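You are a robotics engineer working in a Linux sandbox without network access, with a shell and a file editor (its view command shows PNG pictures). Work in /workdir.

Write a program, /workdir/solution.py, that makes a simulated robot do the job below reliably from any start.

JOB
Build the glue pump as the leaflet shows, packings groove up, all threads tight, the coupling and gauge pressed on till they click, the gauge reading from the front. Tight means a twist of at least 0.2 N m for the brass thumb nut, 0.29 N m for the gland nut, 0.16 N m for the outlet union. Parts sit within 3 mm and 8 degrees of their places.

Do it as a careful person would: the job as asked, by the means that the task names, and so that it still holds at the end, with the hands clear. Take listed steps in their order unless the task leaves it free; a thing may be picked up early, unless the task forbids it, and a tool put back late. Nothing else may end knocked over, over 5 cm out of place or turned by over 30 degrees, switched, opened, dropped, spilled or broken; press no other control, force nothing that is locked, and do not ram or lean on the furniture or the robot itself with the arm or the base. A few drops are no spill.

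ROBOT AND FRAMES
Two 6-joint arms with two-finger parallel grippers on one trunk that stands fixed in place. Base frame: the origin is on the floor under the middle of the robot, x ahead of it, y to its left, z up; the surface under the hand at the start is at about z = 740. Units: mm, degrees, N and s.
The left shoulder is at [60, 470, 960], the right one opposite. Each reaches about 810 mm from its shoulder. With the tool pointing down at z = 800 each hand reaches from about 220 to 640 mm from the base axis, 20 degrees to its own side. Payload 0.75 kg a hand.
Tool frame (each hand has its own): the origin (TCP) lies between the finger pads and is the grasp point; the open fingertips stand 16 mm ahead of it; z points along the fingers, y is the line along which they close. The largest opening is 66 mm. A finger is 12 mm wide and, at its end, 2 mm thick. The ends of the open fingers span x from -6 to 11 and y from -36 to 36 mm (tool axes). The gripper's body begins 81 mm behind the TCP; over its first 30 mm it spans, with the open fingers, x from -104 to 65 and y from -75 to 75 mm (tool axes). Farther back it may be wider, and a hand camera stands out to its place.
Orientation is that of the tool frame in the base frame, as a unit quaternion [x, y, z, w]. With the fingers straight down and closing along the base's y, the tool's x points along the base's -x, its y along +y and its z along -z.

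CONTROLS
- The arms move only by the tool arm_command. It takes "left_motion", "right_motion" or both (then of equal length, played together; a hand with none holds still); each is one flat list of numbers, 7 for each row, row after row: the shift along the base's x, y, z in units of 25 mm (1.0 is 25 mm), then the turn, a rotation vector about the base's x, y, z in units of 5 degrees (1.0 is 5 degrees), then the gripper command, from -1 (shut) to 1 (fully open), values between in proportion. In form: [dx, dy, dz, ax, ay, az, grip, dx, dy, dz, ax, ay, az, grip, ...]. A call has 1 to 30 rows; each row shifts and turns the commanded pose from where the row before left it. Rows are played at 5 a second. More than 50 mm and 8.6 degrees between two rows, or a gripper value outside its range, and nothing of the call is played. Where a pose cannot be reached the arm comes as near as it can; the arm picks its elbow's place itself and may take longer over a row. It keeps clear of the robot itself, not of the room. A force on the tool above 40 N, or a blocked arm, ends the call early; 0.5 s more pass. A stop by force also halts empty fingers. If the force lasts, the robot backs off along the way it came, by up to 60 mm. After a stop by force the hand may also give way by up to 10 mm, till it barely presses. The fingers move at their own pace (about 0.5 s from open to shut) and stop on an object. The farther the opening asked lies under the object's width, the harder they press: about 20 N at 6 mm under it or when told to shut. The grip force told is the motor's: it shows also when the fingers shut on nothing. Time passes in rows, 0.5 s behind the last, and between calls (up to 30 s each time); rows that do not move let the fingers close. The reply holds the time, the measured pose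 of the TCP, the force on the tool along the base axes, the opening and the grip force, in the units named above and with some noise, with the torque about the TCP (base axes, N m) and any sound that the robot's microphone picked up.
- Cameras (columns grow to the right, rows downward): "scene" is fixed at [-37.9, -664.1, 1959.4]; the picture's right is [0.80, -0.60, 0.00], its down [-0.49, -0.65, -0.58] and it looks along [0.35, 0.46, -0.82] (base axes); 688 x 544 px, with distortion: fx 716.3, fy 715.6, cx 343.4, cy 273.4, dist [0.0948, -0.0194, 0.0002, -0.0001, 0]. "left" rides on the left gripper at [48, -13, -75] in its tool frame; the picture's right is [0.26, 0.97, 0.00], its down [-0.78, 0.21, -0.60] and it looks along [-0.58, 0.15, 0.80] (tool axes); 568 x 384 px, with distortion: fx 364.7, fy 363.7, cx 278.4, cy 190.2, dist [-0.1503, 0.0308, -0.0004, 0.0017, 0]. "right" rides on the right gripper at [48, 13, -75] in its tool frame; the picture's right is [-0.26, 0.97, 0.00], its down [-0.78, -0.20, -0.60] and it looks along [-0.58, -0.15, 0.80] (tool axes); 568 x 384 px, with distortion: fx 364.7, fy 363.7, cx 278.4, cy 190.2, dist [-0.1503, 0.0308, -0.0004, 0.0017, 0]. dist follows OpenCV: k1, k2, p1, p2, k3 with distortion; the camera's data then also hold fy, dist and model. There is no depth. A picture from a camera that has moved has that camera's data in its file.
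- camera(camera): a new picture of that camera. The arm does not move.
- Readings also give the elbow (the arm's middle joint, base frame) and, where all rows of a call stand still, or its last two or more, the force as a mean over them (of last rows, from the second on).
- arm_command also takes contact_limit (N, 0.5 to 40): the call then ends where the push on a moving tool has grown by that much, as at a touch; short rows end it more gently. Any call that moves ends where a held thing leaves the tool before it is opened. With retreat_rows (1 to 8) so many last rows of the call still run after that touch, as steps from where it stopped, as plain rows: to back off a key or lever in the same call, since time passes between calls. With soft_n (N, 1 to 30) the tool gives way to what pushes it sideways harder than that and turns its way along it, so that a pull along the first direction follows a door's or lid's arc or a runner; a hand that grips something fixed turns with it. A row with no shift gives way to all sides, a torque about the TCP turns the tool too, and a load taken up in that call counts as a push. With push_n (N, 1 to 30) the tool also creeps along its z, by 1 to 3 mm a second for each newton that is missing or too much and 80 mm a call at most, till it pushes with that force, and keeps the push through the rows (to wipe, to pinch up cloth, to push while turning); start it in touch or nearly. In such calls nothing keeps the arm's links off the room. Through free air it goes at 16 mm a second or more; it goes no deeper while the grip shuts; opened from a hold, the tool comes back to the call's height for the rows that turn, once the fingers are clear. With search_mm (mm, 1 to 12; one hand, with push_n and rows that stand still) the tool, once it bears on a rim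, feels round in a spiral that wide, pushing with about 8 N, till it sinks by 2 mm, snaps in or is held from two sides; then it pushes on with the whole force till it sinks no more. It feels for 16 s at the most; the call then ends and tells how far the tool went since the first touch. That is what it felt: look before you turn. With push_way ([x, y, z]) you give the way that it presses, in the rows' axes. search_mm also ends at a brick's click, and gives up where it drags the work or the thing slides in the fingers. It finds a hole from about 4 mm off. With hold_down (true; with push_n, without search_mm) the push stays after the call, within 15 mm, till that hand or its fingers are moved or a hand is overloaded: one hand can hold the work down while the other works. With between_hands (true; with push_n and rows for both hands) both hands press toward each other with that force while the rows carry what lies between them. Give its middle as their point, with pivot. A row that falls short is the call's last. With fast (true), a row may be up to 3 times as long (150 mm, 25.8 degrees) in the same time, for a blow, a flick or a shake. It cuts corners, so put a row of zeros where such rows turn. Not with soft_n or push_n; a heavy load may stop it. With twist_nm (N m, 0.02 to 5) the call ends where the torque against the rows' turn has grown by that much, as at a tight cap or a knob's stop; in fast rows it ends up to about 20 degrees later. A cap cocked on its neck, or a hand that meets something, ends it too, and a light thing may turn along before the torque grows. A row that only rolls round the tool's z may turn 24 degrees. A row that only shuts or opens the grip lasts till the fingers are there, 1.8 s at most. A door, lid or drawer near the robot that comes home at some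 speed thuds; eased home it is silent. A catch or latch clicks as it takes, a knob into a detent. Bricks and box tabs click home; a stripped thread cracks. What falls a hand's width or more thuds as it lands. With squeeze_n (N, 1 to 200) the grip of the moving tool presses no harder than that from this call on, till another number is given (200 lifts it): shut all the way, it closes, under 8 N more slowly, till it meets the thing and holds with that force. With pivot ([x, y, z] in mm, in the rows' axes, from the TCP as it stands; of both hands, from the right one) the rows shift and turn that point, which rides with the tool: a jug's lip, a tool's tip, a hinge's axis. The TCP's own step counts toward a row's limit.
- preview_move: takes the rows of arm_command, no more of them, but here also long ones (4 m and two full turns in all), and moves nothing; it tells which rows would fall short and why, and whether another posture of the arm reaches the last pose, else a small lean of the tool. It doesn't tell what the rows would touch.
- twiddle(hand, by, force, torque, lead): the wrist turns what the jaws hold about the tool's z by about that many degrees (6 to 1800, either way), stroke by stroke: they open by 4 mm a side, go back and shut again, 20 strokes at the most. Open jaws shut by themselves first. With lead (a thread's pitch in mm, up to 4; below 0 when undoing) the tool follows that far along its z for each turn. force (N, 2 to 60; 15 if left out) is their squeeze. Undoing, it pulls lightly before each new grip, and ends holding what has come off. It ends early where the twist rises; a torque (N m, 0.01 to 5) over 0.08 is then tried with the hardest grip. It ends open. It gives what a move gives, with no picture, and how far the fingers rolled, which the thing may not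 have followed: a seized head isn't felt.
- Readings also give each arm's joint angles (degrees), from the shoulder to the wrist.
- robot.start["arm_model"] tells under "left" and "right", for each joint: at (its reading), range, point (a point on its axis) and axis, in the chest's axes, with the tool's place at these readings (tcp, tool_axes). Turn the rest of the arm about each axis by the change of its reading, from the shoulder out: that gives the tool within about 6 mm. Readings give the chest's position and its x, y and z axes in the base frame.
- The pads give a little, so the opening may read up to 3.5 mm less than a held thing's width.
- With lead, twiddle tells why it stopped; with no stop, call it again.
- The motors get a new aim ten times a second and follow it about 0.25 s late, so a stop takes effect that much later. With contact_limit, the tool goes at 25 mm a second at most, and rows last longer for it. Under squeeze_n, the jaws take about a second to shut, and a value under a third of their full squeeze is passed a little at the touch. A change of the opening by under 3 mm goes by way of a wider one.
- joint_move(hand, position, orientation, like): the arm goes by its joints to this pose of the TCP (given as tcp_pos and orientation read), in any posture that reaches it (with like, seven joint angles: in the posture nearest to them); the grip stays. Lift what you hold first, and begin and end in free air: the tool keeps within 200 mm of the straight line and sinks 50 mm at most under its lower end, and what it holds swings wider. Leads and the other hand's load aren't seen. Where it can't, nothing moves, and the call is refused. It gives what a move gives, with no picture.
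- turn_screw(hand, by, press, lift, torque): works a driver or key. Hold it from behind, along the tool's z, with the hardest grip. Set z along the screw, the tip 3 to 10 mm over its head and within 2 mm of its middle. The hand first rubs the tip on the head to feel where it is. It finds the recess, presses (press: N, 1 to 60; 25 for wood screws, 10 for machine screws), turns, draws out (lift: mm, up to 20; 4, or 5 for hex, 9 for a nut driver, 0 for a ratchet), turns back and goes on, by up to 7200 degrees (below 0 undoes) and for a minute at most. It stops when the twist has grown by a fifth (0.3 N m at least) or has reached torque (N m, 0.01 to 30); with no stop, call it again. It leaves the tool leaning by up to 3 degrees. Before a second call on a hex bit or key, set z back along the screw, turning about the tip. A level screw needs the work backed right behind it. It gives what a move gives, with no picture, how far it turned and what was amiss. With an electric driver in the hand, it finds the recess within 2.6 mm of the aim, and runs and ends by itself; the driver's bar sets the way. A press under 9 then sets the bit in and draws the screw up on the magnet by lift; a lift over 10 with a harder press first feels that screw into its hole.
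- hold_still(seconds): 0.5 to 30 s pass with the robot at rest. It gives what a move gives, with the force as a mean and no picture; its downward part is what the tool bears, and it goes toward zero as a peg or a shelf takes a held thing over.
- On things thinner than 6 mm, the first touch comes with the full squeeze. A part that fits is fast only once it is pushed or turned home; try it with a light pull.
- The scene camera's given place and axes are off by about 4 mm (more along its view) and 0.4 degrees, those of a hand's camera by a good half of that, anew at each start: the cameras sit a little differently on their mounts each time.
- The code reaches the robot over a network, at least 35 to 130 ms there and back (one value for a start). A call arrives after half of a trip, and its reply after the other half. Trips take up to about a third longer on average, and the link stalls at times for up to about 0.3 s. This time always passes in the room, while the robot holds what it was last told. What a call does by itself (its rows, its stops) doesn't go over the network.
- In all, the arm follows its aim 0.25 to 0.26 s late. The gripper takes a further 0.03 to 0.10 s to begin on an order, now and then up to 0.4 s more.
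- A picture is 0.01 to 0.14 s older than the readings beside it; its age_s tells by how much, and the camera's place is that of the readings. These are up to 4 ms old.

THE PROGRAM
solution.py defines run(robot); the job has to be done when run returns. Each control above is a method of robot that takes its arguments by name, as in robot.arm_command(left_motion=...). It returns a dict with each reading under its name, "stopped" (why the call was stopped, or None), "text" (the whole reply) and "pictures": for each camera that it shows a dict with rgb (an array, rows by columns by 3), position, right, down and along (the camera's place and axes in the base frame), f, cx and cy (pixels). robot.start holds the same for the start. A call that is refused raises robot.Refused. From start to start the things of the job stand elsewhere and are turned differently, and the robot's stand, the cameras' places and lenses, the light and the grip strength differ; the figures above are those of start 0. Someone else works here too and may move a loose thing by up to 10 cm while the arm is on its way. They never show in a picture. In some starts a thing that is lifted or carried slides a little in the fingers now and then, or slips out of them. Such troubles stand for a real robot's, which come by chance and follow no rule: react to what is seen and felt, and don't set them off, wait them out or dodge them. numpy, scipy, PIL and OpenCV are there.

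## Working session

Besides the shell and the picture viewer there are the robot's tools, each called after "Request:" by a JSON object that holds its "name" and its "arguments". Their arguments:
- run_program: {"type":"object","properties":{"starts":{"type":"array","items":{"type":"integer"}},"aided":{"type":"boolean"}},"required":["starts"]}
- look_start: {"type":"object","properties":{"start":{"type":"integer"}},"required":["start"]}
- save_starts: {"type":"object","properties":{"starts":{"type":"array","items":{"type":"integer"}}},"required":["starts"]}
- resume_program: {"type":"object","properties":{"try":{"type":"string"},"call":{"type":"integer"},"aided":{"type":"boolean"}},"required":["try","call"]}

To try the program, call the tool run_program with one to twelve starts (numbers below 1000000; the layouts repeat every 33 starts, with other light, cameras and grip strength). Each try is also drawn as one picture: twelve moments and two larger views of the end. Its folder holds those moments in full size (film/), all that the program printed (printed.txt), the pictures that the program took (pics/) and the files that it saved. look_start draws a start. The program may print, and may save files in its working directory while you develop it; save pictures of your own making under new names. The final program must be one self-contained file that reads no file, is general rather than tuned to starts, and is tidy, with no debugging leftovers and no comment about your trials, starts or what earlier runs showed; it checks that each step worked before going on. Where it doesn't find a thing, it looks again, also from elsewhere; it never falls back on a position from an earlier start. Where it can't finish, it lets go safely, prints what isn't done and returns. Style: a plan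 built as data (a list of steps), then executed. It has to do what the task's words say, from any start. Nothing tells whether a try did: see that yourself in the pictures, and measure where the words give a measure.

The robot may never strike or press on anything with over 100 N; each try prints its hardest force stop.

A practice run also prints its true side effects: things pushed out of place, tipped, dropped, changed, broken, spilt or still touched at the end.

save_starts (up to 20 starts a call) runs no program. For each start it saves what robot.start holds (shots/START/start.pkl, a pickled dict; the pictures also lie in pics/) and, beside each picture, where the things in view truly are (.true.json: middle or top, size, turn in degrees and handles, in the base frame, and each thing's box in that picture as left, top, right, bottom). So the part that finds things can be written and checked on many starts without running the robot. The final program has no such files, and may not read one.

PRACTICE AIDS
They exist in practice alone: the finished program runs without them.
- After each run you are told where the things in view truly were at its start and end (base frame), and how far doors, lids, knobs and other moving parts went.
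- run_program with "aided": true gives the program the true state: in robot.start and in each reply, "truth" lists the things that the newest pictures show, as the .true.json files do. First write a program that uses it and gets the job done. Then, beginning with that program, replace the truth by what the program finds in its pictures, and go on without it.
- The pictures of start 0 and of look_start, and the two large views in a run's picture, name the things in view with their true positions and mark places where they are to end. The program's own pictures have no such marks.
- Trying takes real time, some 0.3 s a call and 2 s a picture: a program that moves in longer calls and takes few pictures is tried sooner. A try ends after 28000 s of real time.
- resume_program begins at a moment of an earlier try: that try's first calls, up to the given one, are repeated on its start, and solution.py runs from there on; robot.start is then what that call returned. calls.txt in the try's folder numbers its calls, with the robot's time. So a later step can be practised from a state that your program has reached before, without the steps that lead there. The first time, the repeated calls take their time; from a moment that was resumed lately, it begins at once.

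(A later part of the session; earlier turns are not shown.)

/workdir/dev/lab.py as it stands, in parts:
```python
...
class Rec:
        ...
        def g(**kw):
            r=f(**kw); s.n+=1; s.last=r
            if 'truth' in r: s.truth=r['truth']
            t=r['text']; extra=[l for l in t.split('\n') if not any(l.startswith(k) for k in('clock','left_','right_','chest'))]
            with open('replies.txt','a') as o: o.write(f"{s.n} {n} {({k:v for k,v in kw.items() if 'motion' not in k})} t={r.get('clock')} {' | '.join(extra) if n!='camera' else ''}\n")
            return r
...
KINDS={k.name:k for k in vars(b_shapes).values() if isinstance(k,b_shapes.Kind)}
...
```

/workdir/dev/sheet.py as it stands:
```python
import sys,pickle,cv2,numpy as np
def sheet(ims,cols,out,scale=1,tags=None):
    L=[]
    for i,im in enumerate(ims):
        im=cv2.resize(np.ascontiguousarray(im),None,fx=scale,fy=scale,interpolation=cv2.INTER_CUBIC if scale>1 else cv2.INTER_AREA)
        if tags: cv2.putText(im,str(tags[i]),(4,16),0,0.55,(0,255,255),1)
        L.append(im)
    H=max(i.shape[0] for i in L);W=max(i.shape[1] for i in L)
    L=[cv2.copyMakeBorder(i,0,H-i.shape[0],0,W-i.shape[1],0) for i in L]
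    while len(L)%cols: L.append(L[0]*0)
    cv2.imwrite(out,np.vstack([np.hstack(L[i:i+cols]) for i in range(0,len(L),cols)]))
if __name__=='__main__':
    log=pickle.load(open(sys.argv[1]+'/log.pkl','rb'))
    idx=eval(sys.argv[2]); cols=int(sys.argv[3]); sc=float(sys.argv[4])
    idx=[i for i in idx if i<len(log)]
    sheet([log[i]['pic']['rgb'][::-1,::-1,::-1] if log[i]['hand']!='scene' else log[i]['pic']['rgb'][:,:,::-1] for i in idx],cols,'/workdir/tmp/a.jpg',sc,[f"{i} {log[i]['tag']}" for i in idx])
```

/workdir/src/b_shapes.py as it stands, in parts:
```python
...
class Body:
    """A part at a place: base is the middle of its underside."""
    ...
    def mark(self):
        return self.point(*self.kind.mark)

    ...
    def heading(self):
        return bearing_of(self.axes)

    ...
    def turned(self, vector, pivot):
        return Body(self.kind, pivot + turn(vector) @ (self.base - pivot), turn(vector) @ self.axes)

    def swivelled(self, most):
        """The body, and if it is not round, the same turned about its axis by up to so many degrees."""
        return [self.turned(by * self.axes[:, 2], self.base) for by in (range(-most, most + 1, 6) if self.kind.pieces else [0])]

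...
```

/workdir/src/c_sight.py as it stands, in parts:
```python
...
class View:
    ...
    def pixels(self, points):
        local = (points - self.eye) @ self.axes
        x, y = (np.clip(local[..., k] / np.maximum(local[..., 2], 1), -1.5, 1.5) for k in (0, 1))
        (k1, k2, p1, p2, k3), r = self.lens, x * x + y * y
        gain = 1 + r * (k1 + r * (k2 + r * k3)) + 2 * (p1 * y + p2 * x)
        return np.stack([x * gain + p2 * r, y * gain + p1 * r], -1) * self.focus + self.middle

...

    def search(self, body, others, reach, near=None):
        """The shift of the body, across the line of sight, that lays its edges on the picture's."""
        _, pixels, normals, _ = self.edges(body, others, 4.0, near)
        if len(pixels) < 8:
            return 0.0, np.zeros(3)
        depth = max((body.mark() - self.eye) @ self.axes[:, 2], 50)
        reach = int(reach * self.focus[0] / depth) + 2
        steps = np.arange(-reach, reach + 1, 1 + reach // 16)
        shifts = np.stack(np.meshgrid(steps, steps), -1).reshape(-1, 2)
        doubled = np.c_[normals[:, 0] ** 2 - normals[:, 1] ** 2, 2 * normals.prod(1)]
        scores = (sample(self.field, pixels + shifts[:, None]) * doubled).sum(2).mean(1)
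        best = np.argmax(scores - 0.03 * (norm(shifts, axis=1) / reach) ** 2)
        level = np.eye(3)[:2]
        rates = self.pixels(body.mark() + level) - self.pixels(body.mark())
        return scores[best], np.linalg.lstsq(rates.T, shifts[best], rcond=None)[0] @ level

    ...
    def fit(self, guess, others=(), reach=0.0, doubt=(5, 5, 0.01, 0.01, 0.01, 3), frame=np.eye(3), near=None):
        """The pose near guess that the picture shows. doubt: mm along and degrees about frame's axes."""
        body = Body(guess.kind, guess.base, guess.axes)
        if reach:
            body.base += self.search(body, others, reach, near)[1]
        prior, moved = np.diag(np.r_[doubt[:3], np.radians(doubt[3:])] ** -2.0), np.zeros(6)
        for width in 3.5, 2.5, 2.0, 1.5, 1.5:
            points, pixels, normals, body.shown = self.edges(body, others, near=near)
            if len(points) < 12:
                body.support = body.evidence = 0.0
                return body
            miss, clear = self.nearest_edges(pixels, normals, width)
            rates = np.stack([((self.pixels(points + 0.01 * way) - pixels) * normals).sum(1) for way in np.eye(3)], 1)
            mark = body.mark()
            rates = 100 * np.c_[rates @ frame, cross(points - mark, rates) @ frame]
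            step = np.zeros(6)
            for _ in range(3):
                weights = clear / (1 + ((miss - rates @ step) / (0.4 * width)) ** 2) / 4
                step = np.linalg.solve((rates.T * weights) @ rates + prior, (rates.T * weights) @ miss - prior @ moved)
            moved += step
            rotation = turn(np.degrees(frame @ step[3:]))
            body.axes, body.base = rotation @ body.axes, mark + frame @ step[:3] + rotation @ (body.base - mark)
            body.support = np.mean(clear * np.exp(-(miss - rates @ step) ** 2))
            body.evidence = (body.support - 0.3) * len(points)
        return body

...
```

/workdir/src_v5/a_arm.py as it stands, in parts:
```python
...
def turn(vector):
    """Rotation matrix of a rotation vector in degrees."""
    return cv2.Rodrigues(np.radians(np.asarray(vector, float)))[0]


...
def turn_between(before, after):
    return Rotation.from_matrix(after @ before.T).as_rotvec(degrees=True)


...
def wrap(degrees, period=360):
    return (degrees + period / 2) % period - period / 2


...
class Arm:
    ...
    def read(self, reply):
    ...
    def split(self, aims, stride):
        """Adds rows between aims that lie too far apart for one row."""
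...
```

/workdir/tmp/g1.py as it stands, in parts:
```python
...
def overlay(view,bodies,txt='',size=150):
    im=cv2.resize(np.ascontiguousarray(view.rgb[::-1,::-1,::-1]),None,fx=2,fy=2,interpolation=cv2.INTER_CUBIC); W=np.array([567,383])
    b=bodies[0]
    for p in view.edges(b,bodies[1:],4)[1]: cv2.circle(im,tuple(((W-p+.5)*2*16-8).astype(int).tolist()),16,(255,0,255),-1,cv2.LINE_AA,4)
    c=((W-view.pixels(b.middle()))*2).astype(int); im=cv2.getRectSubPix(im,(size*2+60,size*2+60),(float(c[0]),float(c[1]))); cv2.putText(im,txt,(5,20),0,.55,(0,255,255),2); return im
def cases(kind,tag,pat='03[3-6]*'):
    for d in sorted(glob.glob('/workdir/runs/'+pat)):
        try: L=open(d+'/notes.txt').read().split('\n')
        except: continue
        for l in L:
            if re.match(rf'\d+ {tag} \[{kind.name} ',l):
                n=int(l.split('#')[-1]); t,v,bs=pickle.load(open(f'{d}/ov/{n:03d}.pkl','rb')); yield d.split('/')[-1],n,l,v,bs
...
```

View /workdir/tmp/a.jpg

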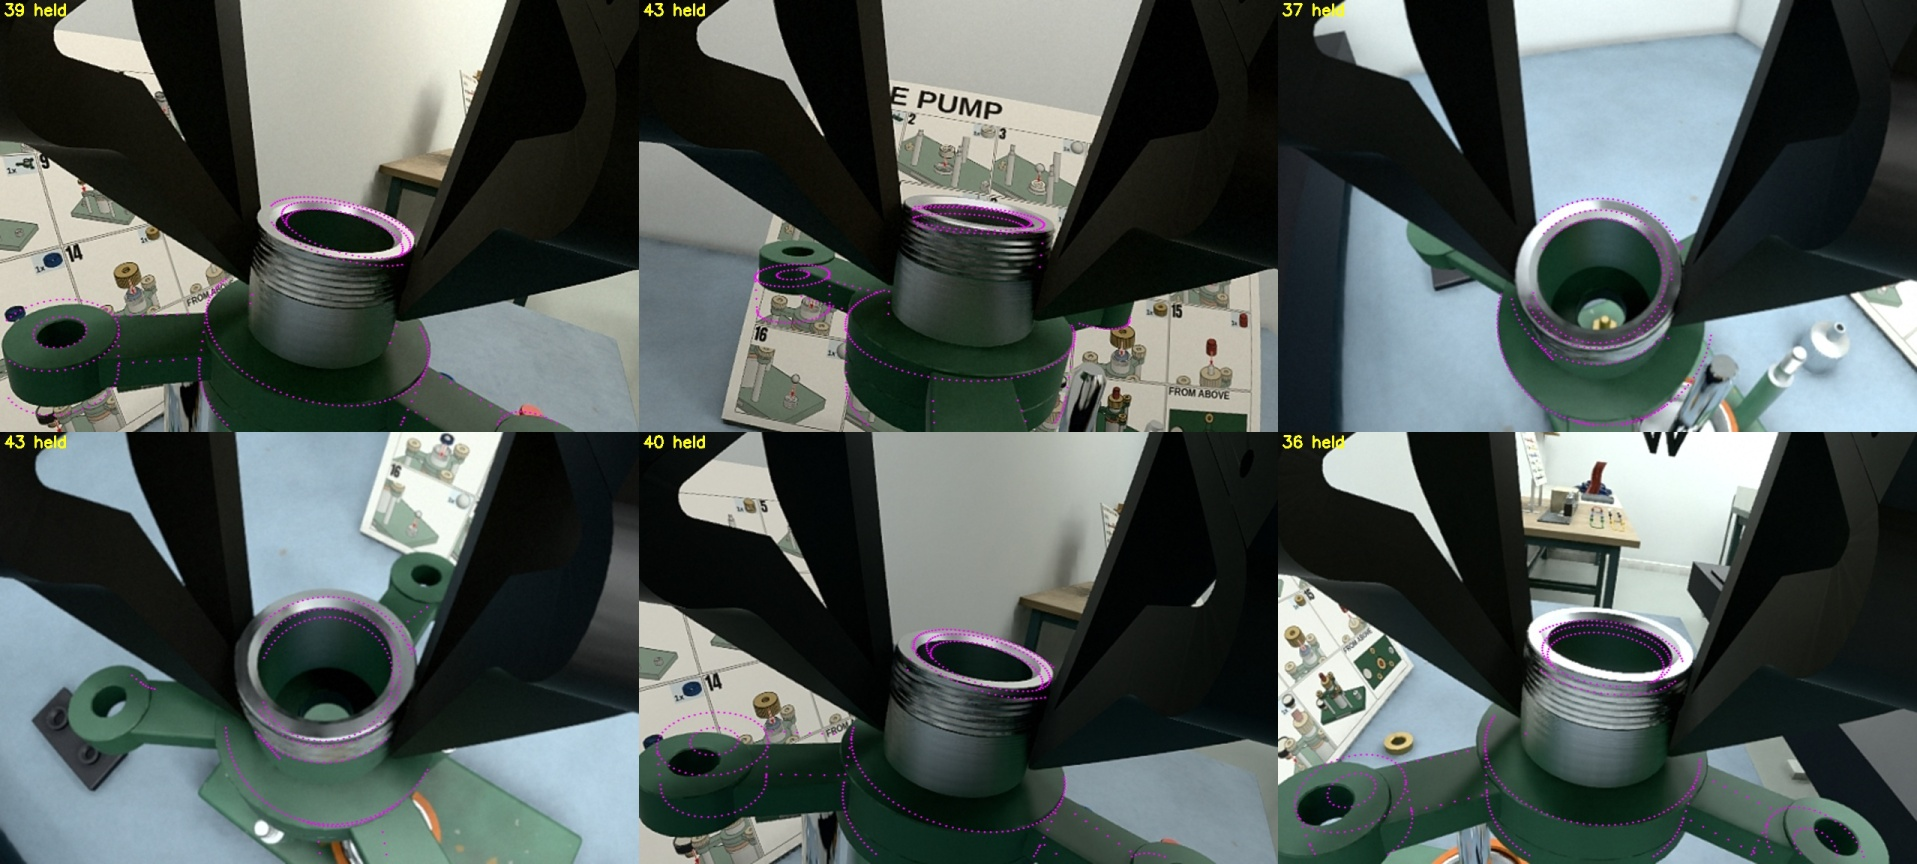

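```bash
cd /workdir; python3 - <<'E'
import sys; sys.path.insert(0,'dev'); from ed import *
sub(C,'''    def search(self, body, others, reach, near=None):
        """The shift of the body, across the line of sight, that lays its edges on the picture's."""''','''    def search(self, body, others, reach, near=None, frame=np.eye(3)):
        """The shift of the body, along the frame's first two axes, that lays its edges on the picture's."""''')
sub(C,'''        level = np.eye(3)[:2]
        rates = self.pixels(body.mark() + level) - self.pixels(body.mark())
        return scores[best], np.linalg.lstsq(rates.T, shifts[best], rcond=None)[0] @ level''','''        rates = self.pixels(body.mark() + frame.T[:2]) - self.pixels(body.mark())
        return scores[best], frame[:, :2] @ np.linalg.lstsq(rates.T, shifts[best], rcond=None)[0]''')
sub(C,'self.search(body, others, reach, near)[1]','self.search(body, others, reach, near, frame)[1]')
E
cat > tmp/g13.py <<'E'
from g1 import *
from itertools import product
def in_fingers(v,guess):
    tips=v.at+12*v.hand[:,2]
    def merit(f): return f.evidence-1.5*abs(wrap(f.heading()-guess.heading()))*bool(f.kind.pieces)
    seen=max((v.fit(q,reach=3,doubt=(2,1.5,1,1,3,3),frame=v.hand) for q in guess.swivelled(18)),key=merit); first=seen
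    if seen.support<0.5:
        for _ in range(2):
            starts=[seen.turned(by*v.hand[:,1],tips) for by in (-14,-7,0,7,14)]+seen.swivelled(12)+[Body(seen.kind,seen.base+by*v.hand[:,2],seen.axes) for by in (-3,3,6)]
            wide=max((v.fit(q,reach=6,doubt=(3,1.5,3,2,4,4),frame=v.hand) for q in starts),key=merit)
            if wide.support>seen.support+.06: seen=wide
    return first,seen
ims=[]
for kind in [lab.KINDS[k] for k in sys.argv[2:]]:
  for d,n,l,v,bs in cases(kind,'held','03[368]*'):
    b=Body(kind,*bs[0][1:]); mv=np.array(re.search(r'moved=\[(.*?)\]',l)[1].split(),float); tl=np.array(re.search(r'tilt=\[(.*?)\]',l)[1].split(),float); s0=float(re.search(r' s(0\.\d+)',l)[1])
    axes=v.hand@turn(tl).T@v.hand.T@b.axes; g=Body(kind,b.base-v.hand@mv,axes); t0=time.time()
    a,f=in_fingers(v,g)
    if a.support<.5 or norm(f.base-b.base)>.7:
        print(kind.name,d,n,f'{s0:.2f} -> {a.support:.2f} -> {f.support:.2f}','was',mv,tl,'now',(f.base-g.base)@v.hand,turn_between(v.hand.T@g.axes,v.hand.T@f.axes),round(time.time()-t0,1),flush=True)
        if f.support<.5 or f is not a: ims.append(overlay(v,[f],f'{d[1:3]}.{d[9:]} {n} {f.support:.2f}',260 if kind is CASTING else 200))
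if ims: sheet([cv2.resize(i,(330,330),interpolation=cv2.INTER_AREA) for i in ims[:24]],6,sys.argv[1],1)
E
export OMP_NUM_THREADS=1; python3 tmp/g13.py tmp/a.jpg "top casting" > tmp/o0.txt & python3 tmp/g13.py tmp/b.jpg "valve seat" "ball cage" cylinder gasket piston "thumb nut" "support ring" "blue packing" "white packing" "gland nut" coupling "outlet union" gauge > tmp/o1.txt; wait; cat tmp/o0.txt; wc -l tmp/o1.txt; cut -c1-170 tmp/o1.txt | head -120
```

```text
top casting 033_start0 26 0.57 -> 0.67 -> 0.67 was [-2.0  0.4  0.7] [-0.3 -0.5 -0.5] now [-1.4  0.3  0.3] [-0.1  0.0  0.0] 0.4
top casting 033_start27 37 0.37 -> 0.38 -> 0.64 was [-0.1 -1.2  0.5] [ 0.5 -0.1  0.1] now [-1.8 -0.8  2.5] [ 0.5 -0.1  0.5] 1.6
top casting 033_start28 33 0.50 -> 0.63 -> 0.63 was [ 0.8 -0.1  0.9] [-1.3  0.2  0.0] now [0.4 0.1 1.5] [ 0.1 -0.0  2.9] 0.3
top casting 033_start28 35 0.18 -> 0.27 -> 0.48 was [-5.7  1.0  3.1] [0.4 0.5 0.0] now [-0.8  0.6 -4.5] [-7.3  7.0 -9.5] 1.8
top casting 033_start28 38 0.57 -> 0.67 -> 0.67 was [0.7 0.0 1.3] [ 0.1  0.3 -1.3] now [0.2 0.0 2.0] [ 0.5  0.0 -0.2] 0.4
top casting 036_start16 40 0.25 -> 0.29 -> 0.29 was [-4.8  2.0  2.8] [ 0.2 -1.0 -0.4] now [-2.1  2.4 -0.9] [-3.8 -0.9 -5.0] 1.7
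top casting 036_start16 42 0.24 -> 0.26 -> 0.26 was [-8.3  1.6  4.9] [ 0.3 -2.0  0.6] now [-4.5  1.4  0.0] [ 3.7 -0.7  5.0] 1.6
top casting 036_start16 44 0.24 -> 0.24 -> 0.24 was [-8.5  1.4  5.2] [ 0.8 -1.7  0.5] now [-4.4  1.7 -0.2] [ 0.2 -1.1  0.2] 1.7
top casting 036_start26 36 0.32 -> 0.41 -> 0.41 was [-0.1 -0.2 -0.7] [-0.2  0.4 -0.3] now [ 1.9 -0.3  0.1] [-1.5  0.7 -6.1] 1.5
top casting 036_start26 38 0.26 -> 0.33 -> 0.65 was [-4.8  1.0 -0.3] [ 0.4 -1.5  1.1] now [-2.6  0.3 -5.2] [-1.5  1.1 -5.1] 1.5
top casting 036_start26 43 0.25 -> 0.28 -> 0.62 was [-2.7  2.5  0.5] [-0.9  1.2 -0.3] now [-1.6  0.1 -6.9] [-2.0  1.0 -5.9] 1.6
top casting 036_start26 45 0.26 -> 0.26 -> 0.26 was [-2.7  2.3 -0.0] [-0.7  1.0 -0.4] now [-2.7  2.3 -0.1] [-0.8  0.9 -0.4] 1.7
top casting 036_start9 36 0.18 -> 0.19 -> 0.62 was [-6.0  1.3  2.2] [-0.3 -1.8  0.4] now [-3.4  0.8 -5.9] [-3.5 -0.4 -3.2] 1.6
top casting 036_start9 41 0.22 -> 0.31 -> 0.31 was [-5.2  1.0  2.6] [0.1 0.3 0.2] now [-4.9 -1.2 -0.1] [-0.9 -1.9 -3.8] 1.5
top casting 036_start9 43 0.24 -> 0.27 -> 0.41 was [-5.2  0.9  1.4] [-0.4 -0.9 -0.9] now [-2.7  0.3 -4.4] [ -8.0   0.7 -17.8] 1.5
top casting 038_start23 37 0.39 -> 0.22 -> 0.66 was [-2.7 -1.0  0.9] [  0.2 -14.9   0.2] now [-2.0  0.3  5.4] [-0.4 -8.4 -0.7] 1.6
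top casting 038_start23 43 0.27 -> 0.23 -> 0.52 was [-2.5 -0.9 -2.5] [-3.3  0.0 17.5] now [ 3.0  0.2 -4.6] [-2.5 10.5 19.7] 1.7
top casting 038_start25 41 0.51 -> 0.50 -> 0.50 was [-0.9  1.7  0.4] [  0.8   0.2 -11.8] now [-0.9  1.7  0.4] [ 0.7  0.5 -0.6] 1.7
top casting 038_start25 49 0.36 -> 0.36 -> 0.58 was [ 1.8  0.5 -0.5] [-1.6  0.7 12.2] now [ 1.8 -0.4 -5.3] [ 0.8 -0.9  0.7] 1.6
top casting 038_start25 55 0.49 -> 0.49 -> 0.49 was [-0.6 -0.1  0.5] [ 0.7 -0.1  0.2] now [-0.6 -0.1  0.5] [ 0.7 -0.1  0.2] 1.9
top casting 038_start49 39 0.33 -> 0.33 -> 0.33 was [-0.3  2.0  0.2] [-2.2 -0.9 -5.0] now [-0.3  2.0  0.2] [-2.2 -0.9 -5.0] 1.6
top casting 038_start49 43 0.30 -> 0.31 -> 0.31 was [ 0.3 -1.7  0.0] [-0.1  1.0  0.1] now [ 0.2 -1.6  0.2] [-0.1  1.2  0.2] 1.6
70 tmp/o1.txt
valve seat 033_start5 2 0.69 -> 0.67 -> 0.67 was [-3.1  0.3  1.7] [-0.0 -0.7  0.0] now [-2.5  0.3  0.6] [-0.0 -0.2  0.0] 0.0
valve seat 033_start5 9 0.74 -> 0.72 -> 0.72 was [-3.1  0.3  2.0] [-0.1 -0.6  0.5] now [-2.7  0.2  1.3] [-0.1 -0.3  0.6] 0.0
ball cage 038_start7 11 0.49 -> 0.40 -> 0.65 was [ 0.2 -0.8 -1.1] [0.3 3.2 0.4] now [-0.2 -1.1 -3.0] [ 0.4 -0.7  0.4] 0.3
cylinder 033_start0 14 0.45 -> 0.45 -> 0.61 was [ 0.9 -0.2 -0.0] [ 0.2  0.2 -0.7] now [0.2 0.1 1.3] [ 0.6  0.3 -1.3] 0.4
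cylinder 033_start28 14 0.40 -> 0.40 -> 0.55 was [-1.3 -0.8 -0.2] [ 0.0 -0.5 -0.2] now [ 0.6 -1.2  1.4] [ 0.2  1.5 -0.4] 0.5
cylinder 033_start8 18 0.39 -> 0.39 -> 0.82 was [-1.1  1.0  1.0] [ 0.5 -1.2  0.9] now [-2.3  1.3  6.1] [ 0.4 -1.5  0.9] 0.5
cylinder 036_start11 19 0.33 -> 0.31 -> 0.62 was [ 4.2 -1.1 -1.9] [ 0.1  0.2 -0.3] now [ 3.6 -0.4  3.2] [ 0.2  1.6 -0.4] 0.6
cylinder 036_start16 23 0.47 -> 0.48 -> 0.48 was [ 0.2 -1.2  0.5] [ 0.2 -0.1 -0.7] now [-0.0 -1.4  0.7] [ 0.2 -0.2 -0.8] 0.5
cylinder 036_start60 20 0.44 -> 0.52 -> 0.52 was [ 1.6 -1.1  0.8] [ 0.0 -0.5 -0.1] now [ 2.7 -1.8  0.7] [ 0.5  1.0 -1.2] 0.0
cylinder 038_start30 16 0.61 -> 0.49 -> 0.61 was [-0.2  0.5  0.5] [ 0.2  0.7 -0.5] now [-1.4  1.6  1.6] [-0.4  0.3  1.2] 0.6
cylinder 038_start49 20 0.44 -> 0.43 -> 0.43 was [-1.5 -0.4  1.1] [ 0.3 -0.7 -1.1] now [-0.6  0.2  0.5] [ 0.1 -0.0 -0.3] 0.5
gasket 036_start11 24 0.48 -> 0.49 -> 0.59 was [-1.9  0.5 -0.6] [-0.8  1.7  1.2] now [-2.2  0.6 -1.1] [-2.5 -0.7  1.8] 0.4
gasket 036_start16 29 0.18 -> 0.54 -> 0.54 was [-4.7  1.4  1.3] [-0.4 -0.8  1.6] now [-2.7  0.1 -1.5] [-0.0 -0.6  0.1] 0.0
piston 033_start19 24 0.50 -> 0.49 -> 0.68 was [ 2.4 -0.4 -0.5] [-0.3  0.5 -0.2] now [ 3.2 -0.6 -5.3] [-0.4  0.2 -0.2] 0.2
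piston 033_start28 26 0.35 -> 0.35 -> 0.65 was [-3.8  0.8  1.4] [-0.1 -0.3  0.4] now [-8.1  1.3  0.8] [-0.5 -4.0  0.9] 0.2
thumb nut 033_start27 51 0.56 -> 0.66 -> 0.66 was [-2.4 -0.1 -0.7] [-0.0 -3.0  0.1] now [-1.9 -0.2 -1.4] [-0.1 -2.4  0.2] 0.0
thumb nut 033_start28 42 0.68 -> 0.66 -> 0.66 was [-2.0  0.4  1.8] [ 0.0 -0.8 -0.2] now [-1.6  0.3  1.1] [ 0.0 -0.6 -0.2] 0.0
thumb nut 036_start11 40 0.43 -> 0.45 -> 0.83 was [-3.5  0.5  0.7] [-0.2 -4.0  0.5] now [ 0.6  0.3 -5.6] [-0.9 -0.3  1.7] 0.3
thumb nut 036_start11 65 0.44 -> 0.53 -> 0.53 was [-1.3  0.4 -1.3] [-0.2 -3.6  0.3] now [-0.6  0.3 -2.3] [-0.2 -2.7  0.4] 0.0
thumb nut 036_start57 48 0.50 -> 0.64 -> 0.64 was [ 1.8 -0.2 -0.3] [ 0.1  1.1 -0.6] now [0.6 0.2 1.7] [ 0.0  0.2 -0.1] 0.0
thumb nut 038_start23 61 0.61 -> 0.73 -> 0.73 was [1.4 0.1 1.2] [-0.1  0.0  0.3] now [ 0.9 -0.0  2.0] [-0.0 -0.5  0.1] 0.0
support ring 033_start27 78 0.75 -> 0.73 -> 0.73 was [-3.2 -0.7  2.7] [-0.1 -0.9  0.6] now [-2.3 -0.4  0.9] [-0.1 -0.2  0.7] 0.0
support ring 036_start11 84 0.48 -> 0.53 -> 0.53 was [3.8 0.3 0.1] [ 0.0 -2.9  0.0] now [3.5 0.4 1.1] [ 0.0 -3.1 -0.0] 0.0
support ring 036_start11 89 0.52 -> 0.57 -> 0.57 was [-2.2  0.7 -0.6] [ 0.1  0.5 -0.4] now [-1.9  0.6 -1.3] [ 0.0  0.9 -0.2] 0.0
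support ring 038_start25 90 0.55 -> 0.47 -> 0.55 was [-1.1  1.1  0.5] [-0.1  0.9  0.1] now [-1.1  1.1  0.6] [-0.2  1.1  0.1] 0.3
support ring 038_start30 74 0.59 -> 0.60 -> 0.60 was [-3.1  0.6  0.8] [ 0.3 -0.8 -1.2] now [-2.7  0.5  0.1] [ 0.3 -0.3 -1.2] 0.0
blue packing 036_start11 94 0.43 -> 0.44 -> 0.44 was [-3.4  0.9  1.1] [ 0.1 -2.4 -0.4] now [-2.9  0.7 -0.0] [ 0.1 -1.9 -0.5] 0.4
blue packing 036_start11 106 0.46 -> 0.48 -> 0.48 was [-1.2  0.8 -1.1] [ 0.2 -2.9 -0.4] now [-0.9  0.7 -1.6] [ 0.1 -2.5 -0.5] 0.4
blue packing 036_start31 74 0.34 -> 0.35 -> 0.42 was [-0.3 -0.1  0.7] [ 0.2  0.6 -1.1] now [-0.3 -0.2  0.4] [ 0.3  4.0 -1.3] 0.3
blue packing 036_start31 84 0.37 -> 0.36 -> 0.42 was [-1.2 -0.3  1.1] [ 0.1  1.6 -0.7] now [-1.0 -0.2  0.8] [-0.2  3.3  0.2] 0.3
blue packing 036_start35 73 0.40 -> 0.40 -> 0.40 was [-1.3  0.4  0.8] [-0.1 -1.3  0.4] now [-1.1  0.3  0.5] [-0.1 -1.1  0.3] 0.4
blue packing 036_start4 96 0.49 -> 0.49 -> 0.49 was [-0.4  0.4  1.2] [ 0.1 -0.7 -0.2] now [-0.4  0.4  1.2] [ 0.1 -0.7 -0.2] 0.4
blue packing 036_start57 84 0.48 -> 0.50 -> 0.50 was [-0.4  0.4  0.6] [ 0.1  0.1 -0.1] now [-0.5  0.4  0.7] [ 0.0 -0.2 -0.0] 0.3
blue packing 036_start57 96 0.51 -> 0.50 -> 0.50 was [-1.0  0.7  0.8] [ 0.3 -0.4 -0.6] now [-0.9  0.7  0.7] [ 0.3 -0.3 -0.6] 0.3
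blue packing 036_start60 78 0.45 -> 0.45 -> 0.45 was [-0.7 -0.7 -0.1] [ 0.0 -2.0 -0.0] now [-0.7 -0.7 -0.1] [ 0.0 -2.0 -0.0] 0.4
blue packing 036_start60 90 0.43 -> 0.43 -> 0.43 was [-0.6 -0.7  0.0] [-0.0 -1.9  0.0] now [-0.6 -0.7 -0.0] [-0.0 -1.9  0.0] 0.4
blue packing 038_start15 71 0.48 -> 0.49 -> 0.49 was [-1.7  0.3 -0.2] [ 0.1 -2.4 -0.1] now [-1.6  0.3 -0.4] [ 0.1 -2.2 -0.1] 0.4
blue packing 038_start17 76 0.41 -> 0.39 -> 0.39 was [-3.9  0.8  1.7] [-0.0 -1.4  0.0] now [-3.3  0.7  0.7] [-0.0 -0.7  0.0] 0.4
blue packing 038_start20 169 0.45 -> 0.45 -> 0.45 was [-1.5  0.4  1.1] [-0.1 -0.1  0.1] now [-1.4  0.4  0.9] [-0.1  0.1  0.2] 0.4
blue packing 038_start20 181 0.49 -> 0.48 -> 0.48 was [-2.9  0.6  1.3] [-0.1 -1.4  0.2] now [-2.5  0.5  0.7] [-0.1 -0.8  0.2] 0.3
blue packing 038_start23 84 0.40 -> 0.39 -> 0.39 was [-2.2 -0.5  0.9] [-0.1 -1.7  0.1] now [-2.0 -0.5  0.5] [-0.1 -1.4  0.2] 0.4
blue packing 038_start23 94 0.42 -> 0.42 -> 0.42 was [-1.5 -0.5  0.9] [-0.1 -1.7  0.2] now [-1.4 -0.5  0.7] [-0.1 -1.5  0.3] 0.3
blue packing 038_start25 95 0.43 -> 0.42 -> 0.42 was [-2.0  1.2  0.6] [-0.1 -2.0  0.1] now [-1.9  1.2  0.5] [-0.1 -1.9  0.1] 0.4
blue packing 038_start25 106 0.45 -> 0.45 -> 0.45 was [-1.5  1.1  0.9] [-0.2 -1.8  0.2] now [-1.5  1.1  0.9] [-0.2 -1.8  0.2] 0.4
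blue packing 038_start30 92 0.45 -> 0.45 -> 0.45 was [-2.6  0.5  1.0] [ 0.0 -2.1  0.0] now [-2.3  0.4  0.5] [ 0.0 -1.8 -0.1] 0.4
blue packing 038_start32 72 0.49 -> 0.48 -> 0.48 was [-1.6  0.8  0.8] [-0.2 -1.5  0.3] now [-1.5  0.8  0.6] [-0.1 -1.4  0.3] 0.4
blue packing 038_start49 80 0.39 -> 0.39 -> 0.39 was [-0.7  0.4  0.5] [-0.0 -1.3  0.1] now [-0.6  0.4  0.3] [-0.0 -1.2  0.1] 0.3
blue packing 038_start49 90 0.40 -> 0.40 -> 0.40 was [-0.3  0.4  0.5] [-0.1  0.5  0.3] now [-0.3  0.4  0.4] [-0.1  0.5  0.4] 0.3
blue packing 038_start7 74 0.44 -> 0.43 -> 0.43 was [-1.1 -0.9  1.4] [ 0.0 -0.2 -0.1] now [-1.0 -0.9  1.3] [ 0.0 -0.1 -0.1] 0.4
blue packing 038_start7 86 0.45 -> 0.45 -> 0.45 was [-1.1 -0.9  1.3] [ 0.0 -0.6 -0.1] now [-1.0 -0.9  1.2] [ 0.1 -0.5 -0.1] 0.3
white packing 036_start11 100 0.41 -> 0.44 -> 0.51 was [-2.6  0.8  0.9] [-0.6 -1.6  2.2] now [ 0.2  0.6 -4.1] [ 0.5 -1.7 -1.1] 0.3
white packing 038_start30 86 0.52 -> 0.53 -> 0.53 was [-2.0  0.4  0.6] [ 0.2 -1.5 -0.6] now [-1.6  0.3 -0.0] [ 0.2 -1.1 -0.6] 0.0
gland nut 036_start11 111 0.43 -> 0.45 -> 0.71 was [-1.9  0.2 -0.8] [-0.0 -2.2 -0.0] now [ 0.7  0.0 -3.9] [ 0.4 -0.8 -0.4] 0.4
coupling 036_start11 121 0.47 -> 0.48 -> 0.77 was [-2.2  1.0  0.4] [ 0.1  2.2 -0.2] now [-0.9  0.3 -4.8] [ 0.1 -0.8 -0.2] 0.3
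outlet union 036_start11 146 0.30 -> 0.30 -> 0.58 was [ 6.4  1.6 -3.3] [-0.0  0.8 -0.0] now [-6.6 -0.4  1.5] [  0.7 -16.4  -1.2] 0.3
outlet union 036_start4 125 0.47 -> 0.47 -> 0.47 was [ 0.4  0.3 -0.3] [ 0.1 -0.1 -0.1] now [ 0.4  0.3 -0.3] [ 0.1 -0.1 -0.1] 0.3
outlet union 036_start6 92 0.49 -> 0.49 -> 0.49 was [-0.2  0.1  0.3] [-0.0 -0.1  0.0] now [-0.2  0.1  0.3] [-0.0 -0.1  0.0] 0.4
outlet union 036_start6 94 0.48 -> 0.47 -> 0.47 was [-0.0  0.0  0.0] [-0.0 -0.0  0.1] now [-0.0  0.0  0.0] [-0.0  0.0  0.0] 0.3
outlet union 036_start6 96 0.48 -> 0.48 -> 0.48 was [-0.0 -0.0  0.0] [-0.0 -0.0  0.0] now [-0.0  0.0  0.0] [-0.0  0.0  0.0] 0.3
gauge 036_start11 150 0.47 -> 0.47 -> 0.69 was [ 1.8  0.6 -0.6] [-0.0  1.9  2.7] now [ 1.8  0.2 -3.2] [0.1 0.9 0.0] 0.5
gauge 036_start6 107 0.46 -> 0.50 -> 0.50 was [-1.5 -0.6  0.8] [ 0.3 -0.1 -3.2] now [-1.1  0.2 -0.5] [ 0.1 -0.2 -0.3] 0.5
gauge 036_start6 109 0.41 -> 0.41 -> 0.41 was [-0.2 -0.1  0.2] [ 0.2 -0.1  0.1] now [-0.2 -0.1  0.2] [ 0.1 -0.1 -0.2] 0.5
gauge 036_start6 111 0.44 -> 0.44 -> 0.44 was [-0.0 -0.0  0.0] [-0.1 -0.1 -0.4] now [-0.0 -0.0  0.0] [ 0.0 -0.1 -0.1] 0.5
gauge 036_start6 114 0.50 -> 0.50 -> 0.50 was [-0.7  0.3  0.7] [-2.0  0.3 -4.3] now [-0.7  0.3  0.7] [-0.1  0.3  0.4] 0.4
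gauge 036_start6 116 0.31 -> 0.31 -> 0.31 was [ 0.0 -0.0 -0.0] [ 0.1 -0.1 -0.1] now [-0.1  0.0  0.1] [ 0.0 -0.1 -0.1] 0.4
gauge 036_start6 118 0.33 -> 0.33 -> 0.33 was [-0.0  0.0  0.1] [-0.1  0.0 -0.1] now [ 0.0 -0.0  0.0] [-0.0  0.0  0.0] 0.4
gauge 036_start6 121 0.43 -> 0.42 -> 0.42 was [-1.1  0.5  0.2] [-0.9 -0.1 -2.3] now [-1.0  0.5  0.1] [ 0.0 -0.0 -0.1] 0.4
gauge 036_start6 123 0.33 -> 0.33 -> 0.33 was [-0.1  0.0  0.1] [-0.3  0.0 -0.4] now [-0.1 -0.0  0.1] [-0.1  0.0  0.2] 0.4
gauge 036_start6 125 0.35 -> 0.35 -> 0.35 was [-0.1  0.0  0.1] [-0.1  0.1 -0.1] now [-0.1  0.0  0.1] [-0.0  0.1  0.1] 0.4
gauge 036_start60 134 0.49 -> 0.49 -> 0.64 was [ 0.3 -0.5  0.8] [-0.5 -0.3 -1.3] now [ 0.5 -1.0 -1.1] [ 0.3 -0.9 -0.1] 0.5
```

View /workdir/tmp/a.jpg

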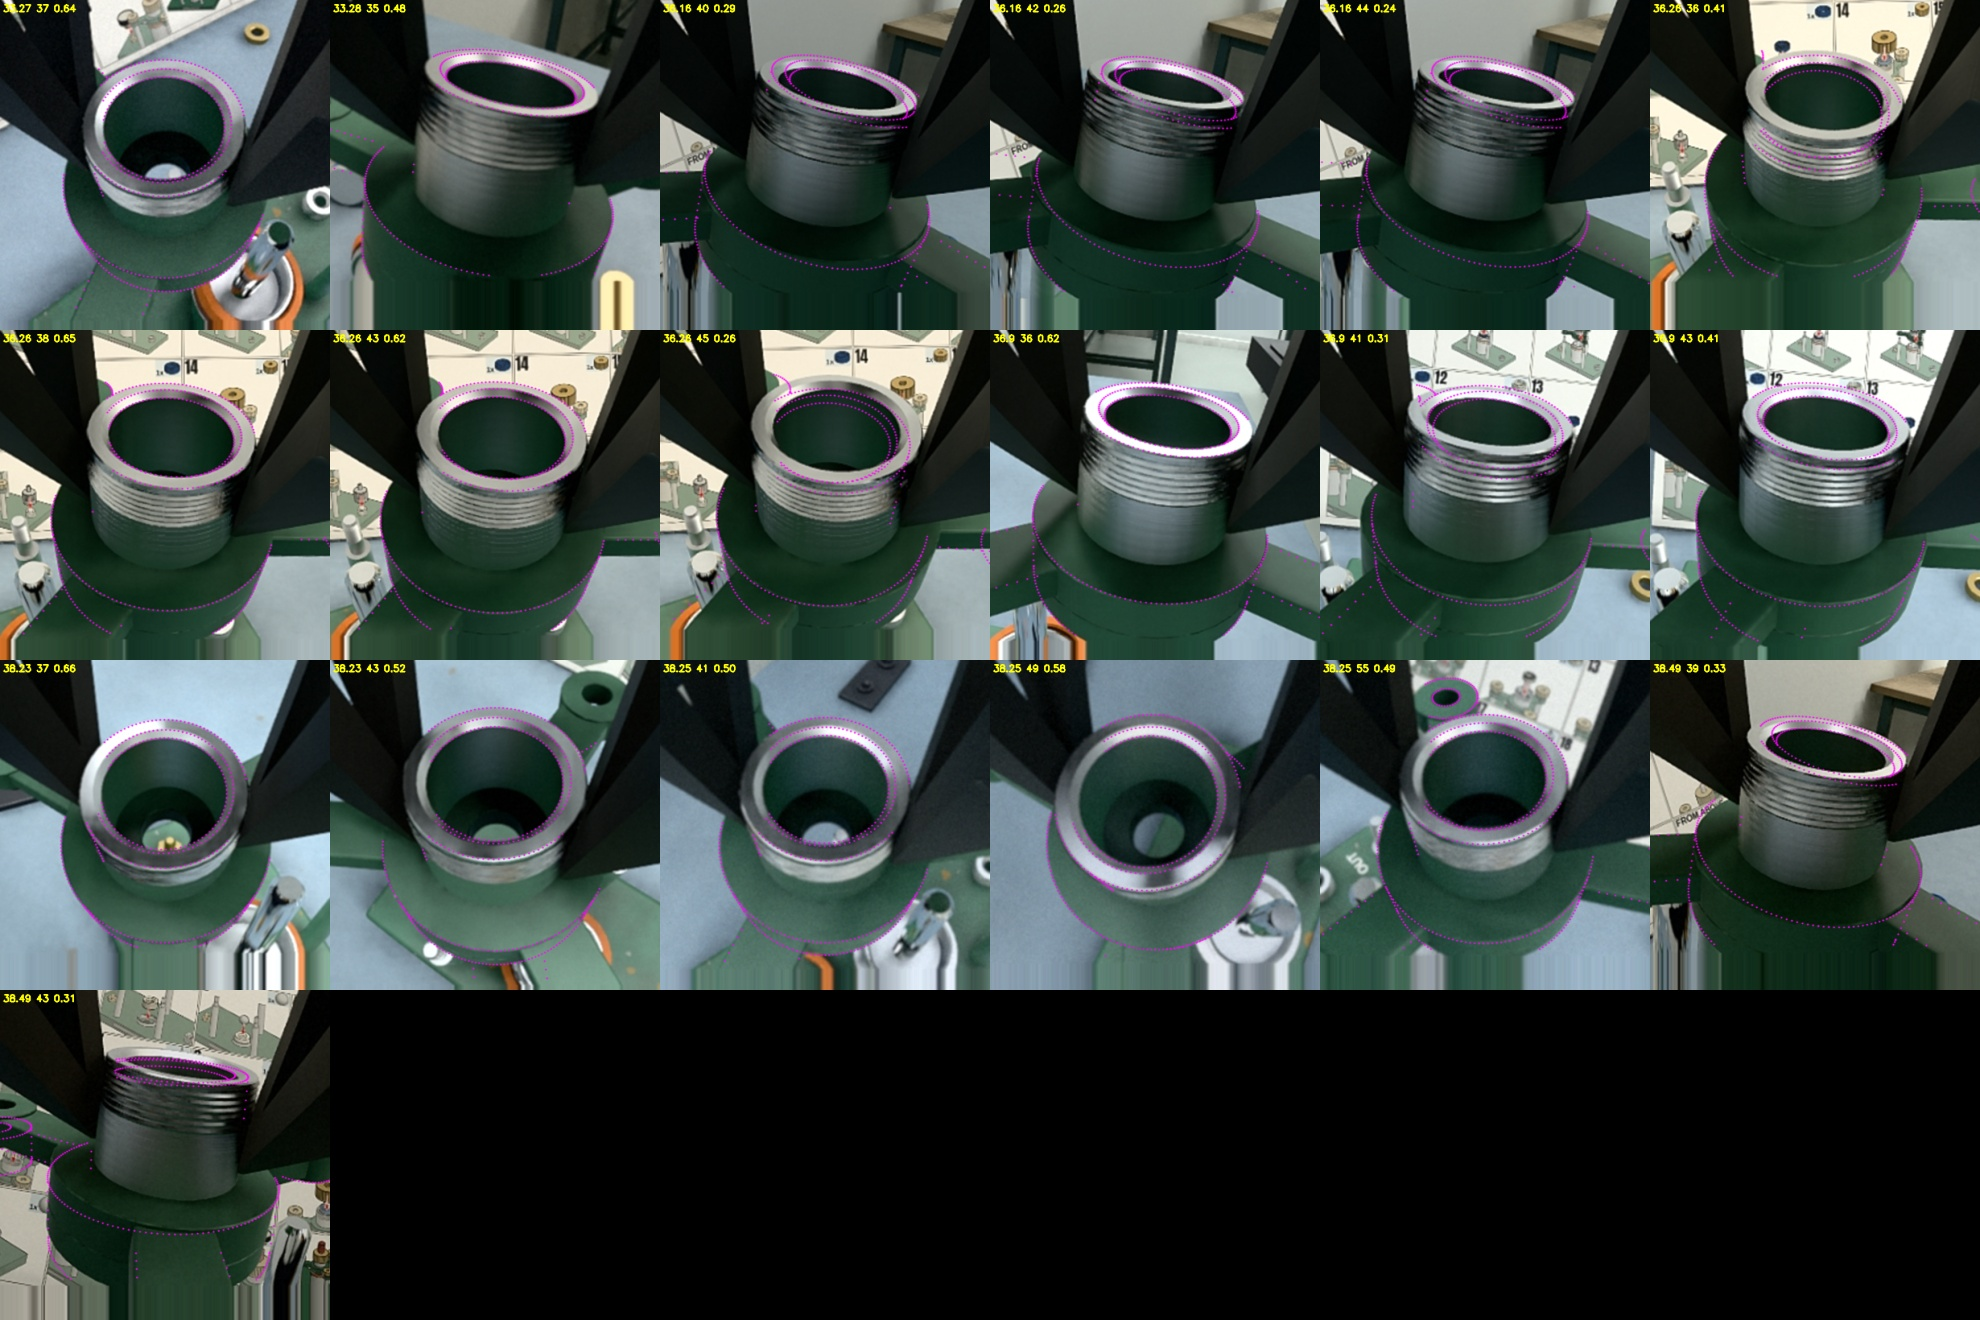

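```bash
cd /workdir; python3 - <<'E'
s=open('tmp/g13.py').read()
a=s.index('    if seen.support<0.5:'); b=s.index('    return first,seen')
s=s[:a]+'''    wide=seen
    for _ in range(3*(seen.support<0.55)):
        starts=[wide.turned(by*v.hand[:,1],tips) for by in (-14,-7,7,14)]+wide.swivelled(12)+[Body(wide.kind,wide.base+by*v.hand[:,2],wide.axes) for by in (-9,-6,-3,3,6)]
        wide=max((v.fit(q,reach=7,doubt=(3,1.5,3,2,4,4),frame=v.hand) for q in starts),key=merit)
    if wide.support>seen.support+.08: seen=wide
'''+s[b:]
s=s.replace('if a.support<.5 or norm(f.base-b.base)>.7:','if f is not a or (a.support<.5 and kind is CASTING):')
open('tmp/g13.py','w').write(s)
E
export OMP_NUM_THREADS=1; python3 tmp/g13.py tmp/a.jpg "top casting" > tmp/o0.txt & python3 tmp/g13.py tmp/b.jpg "valve seat" "ball cage" cylinder gasket piston "thumb nut" "support ring" "blue packing" "white packing" "gland nut" coupling "outlet union" gauge > tmp/o1.txt; wait; cat tmp/o0.txt tmp/o1.txt | sed 's/was.*now/now/'
```

```text
top casting 033_start27 37 0.37 -> 0.38 -> 0.63 now [-1.8 -0.8  2.5] [ 0.5 -0.1  0.5] 2.4
top casting 033_start28 35 0.18 -> 0.27 -> 0.57 now [-0.8  0.6 -4.5] [1.1 7.2 3.5] 2.5
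top casting 036_start16 40 0.25 -> 0.29 -> 0.60 now [-2.1  1.7 -0.7] [ 1.7  0.8 -5.6] 2.7
top casting 036_start16 42 0.24 -> 0.26 -> 0.26 now [-4.5  1.4  0.0] [ 3.7 -0.7  5.0] 2.7
top casting 036_start16 44 0.24 -> 0.24 -> 0.37 now [-4.2  1.4 -0.6] [-1.7 -0.1 -9.8] 2.6
top casting 036_start26 36 0.32 -> 0.41 -> 0.41 now [ 1.9 -0.3  0.1] [-1.5  0.7 -6.1] 2.4
top casting 036_start26 38 0.26 -> 0.33 -> 0.65 now [-2.6  0.3 -5.2] [-1.5  1.1 -5.1] 2.5
top casting 036_start26 43 0.25 -> 0.28 -> 0.62 now [-1.4  0.2 -7.1] [-2.1  1.1 -5.4] 2.4
top casting 036_start26 45 0.26 -> 0.26 -> 0.63 now [-1.7 -0.0 -7.3] [-1.3  0.8 -5.8] 2.4
top casting 036_start4 42 0.53 -> 0.53 -> 0.61 now [ 1.2 -0.0 -2.4] [ 0.1  2.0 -1.1] 2.5
top casting 036_start9 36 0.18 -> 0.19 -> 0.61 now [-3.5  0.8 -5.9] [-3.6 -0.4 -3.3] 2.8
top casting 036_start9 41 0.22 -> 0.31 -> 0.62 now [ 0.4 -1.0 -5.1] [ 0.4  7.4 -4.3] 2.4
top casting 036_start9 43 0.24 -> 0.27 -> 0.40 now [-1.9 -0.9 -5.6] [-0.9 -0.7 -4.9] 2.1
top casting 038_start23 37 0.39 -> 0.22 -> 0.65 now [-2.0  0.3  5.3] [-0.6 -8.4 -6.1] 2.3
top casting 038_start23 43 0.27 -> 0.23 -> 0.42 now [ 0.3  1.1 -7.9] [-6.6  1.5 18.0] 2.1
top casting 038_start25 41 0.51 -> 0.50 -> 0.50 now [-0.9  1.7  0.4] [ 0.7  0.5 -0.6] 2.5
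top casting 038_start25 49 0.36 -> 0.36 -> 0.58 now [ 1.8 -0.4 -5.2] [ 0.8 -0.9  0.7] 2.2
top casting 038_start25 55 0.49 -> 0.49 -> 0.49 now [-0.6 -0.1  0.5] [ 0.7 -0.1  0.2] 2.8
top casting 038_start49 39 0.33 -> 0.33 -> 0.61 now [-0.0  0.9 -0.1] [ 4.0 -0.6 -4.0] 2.4
top casting 038_start49 43 0.30 -> 0.31 -> 0.31 now [ 0.2 -1.6  0.2] [-0.1  1.2  0.2] 2.4
ball cage 038_start7 11 0.49 -> 0.40 -> 0.65 now [-0.2 -1.2 -3.0] [ 0.4 -0.8  0.4] 0.5
cylinder 033_start0 14 0.45 -> 0.45 -> 0.61 now [0.2 0.1 1.3] [ 0.6  0.3 -1.3] 0.9
cylinder 033_start13 14 0.51 -> 0.51 -> 0.59 now [-1.5 -0.9  4.1] [ 0.2 -0.5 -0.0] 0.9
cylinder 033_start28 14 0.40 -> 0.40 -> 0.55 now [ 0.7 -1.3  1.4] [ 0.2  1.5 -0.5] 1.0
cylinder 033_start8 18 0.39 -> 0.39 -> 0.82 now [-2.4  1.3  6.1] [ 0.3 -1.5  0.9] 0.8
cylinder 036_start11 19 0.33 -> 0.31 -> 0.62 now [ 3.6 -0.4  3.2] [ 0.2  1.7 -0.4] 1.0
cylinder 038_start30 16 0.61 -> 0.49 -> 0.60 now [-0.5  0.9  1.1] [0.1 0.9 0.7] 1.0
gasket 036_start11 24 0.48 -> 0.49 -> 0.59 now [-2.2  0.4 -1.5] [-2.5 -0.8  1.5] 0.5
piston 033_start19 24 0.50 -> 0.49 -> 0.76 now [ 3.8 -1.1 -6.3] [0.8 2.1 0.0] 0.4
piston 033_start28 26 0.35 -> 0.35 -> 0.66 now [-7.9  1.3 -0.2] [-0.5 -4.4  0.9] 0.4
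piston 036_start16 35 0.49 -> 0.53 -> 0.66 now [-1.1 -0.4 -2.1] [ 0.8 -0.2 -2.0] 0.4
thumb nut 036_start11 40 0.43 -> 0.45 -> 0.83 now [ 0.8  0.3 -5.8] [-1.0 -0.0  2.0] 0.4
thumb nut 036_start11 65 0.44 -> 0.53 -> 0.71 now [ 0.5  0.2 -3.9] [-0.6 -1.3  0.8] 0.4
thumb nut 036_start60 53 0.50 -> 0.50 -> 0.58 now [-0.3 -1.1 -2.6] [ 0.3  0.4 -0.0] 0.5
gland nut 036_start11 111 0.43 -> 0.45 -> 0.72 now [ 0.7  0.0 -3.9] [ 0.4 -0.8 -0.4] 0.6
coupling 036_start11 121 0.47 -> 0.48 -> 0.77 now [-0.9  0.3 -4.9] [ 0.2 -0.8 -0.2] 0.4
outlet union 036_start11 146 0.30 -> 0.30 -> 0.58 now [-6.6 -0.4  1.4] [  0.7 -16.5  -1.2] 0.5
gauge 036_start11 150 0.47 -> 0.47 -> 0.69 now [ 1.8  0.2 -3.1] [0.1 0.9 0.0] 0.8
gauge 036_start60 134 0.49 -> 0.49 -> 0.64 now [ 0.5 -1.0 -1.1] [ 0.3 -0.9 -0.2] 0.7
```

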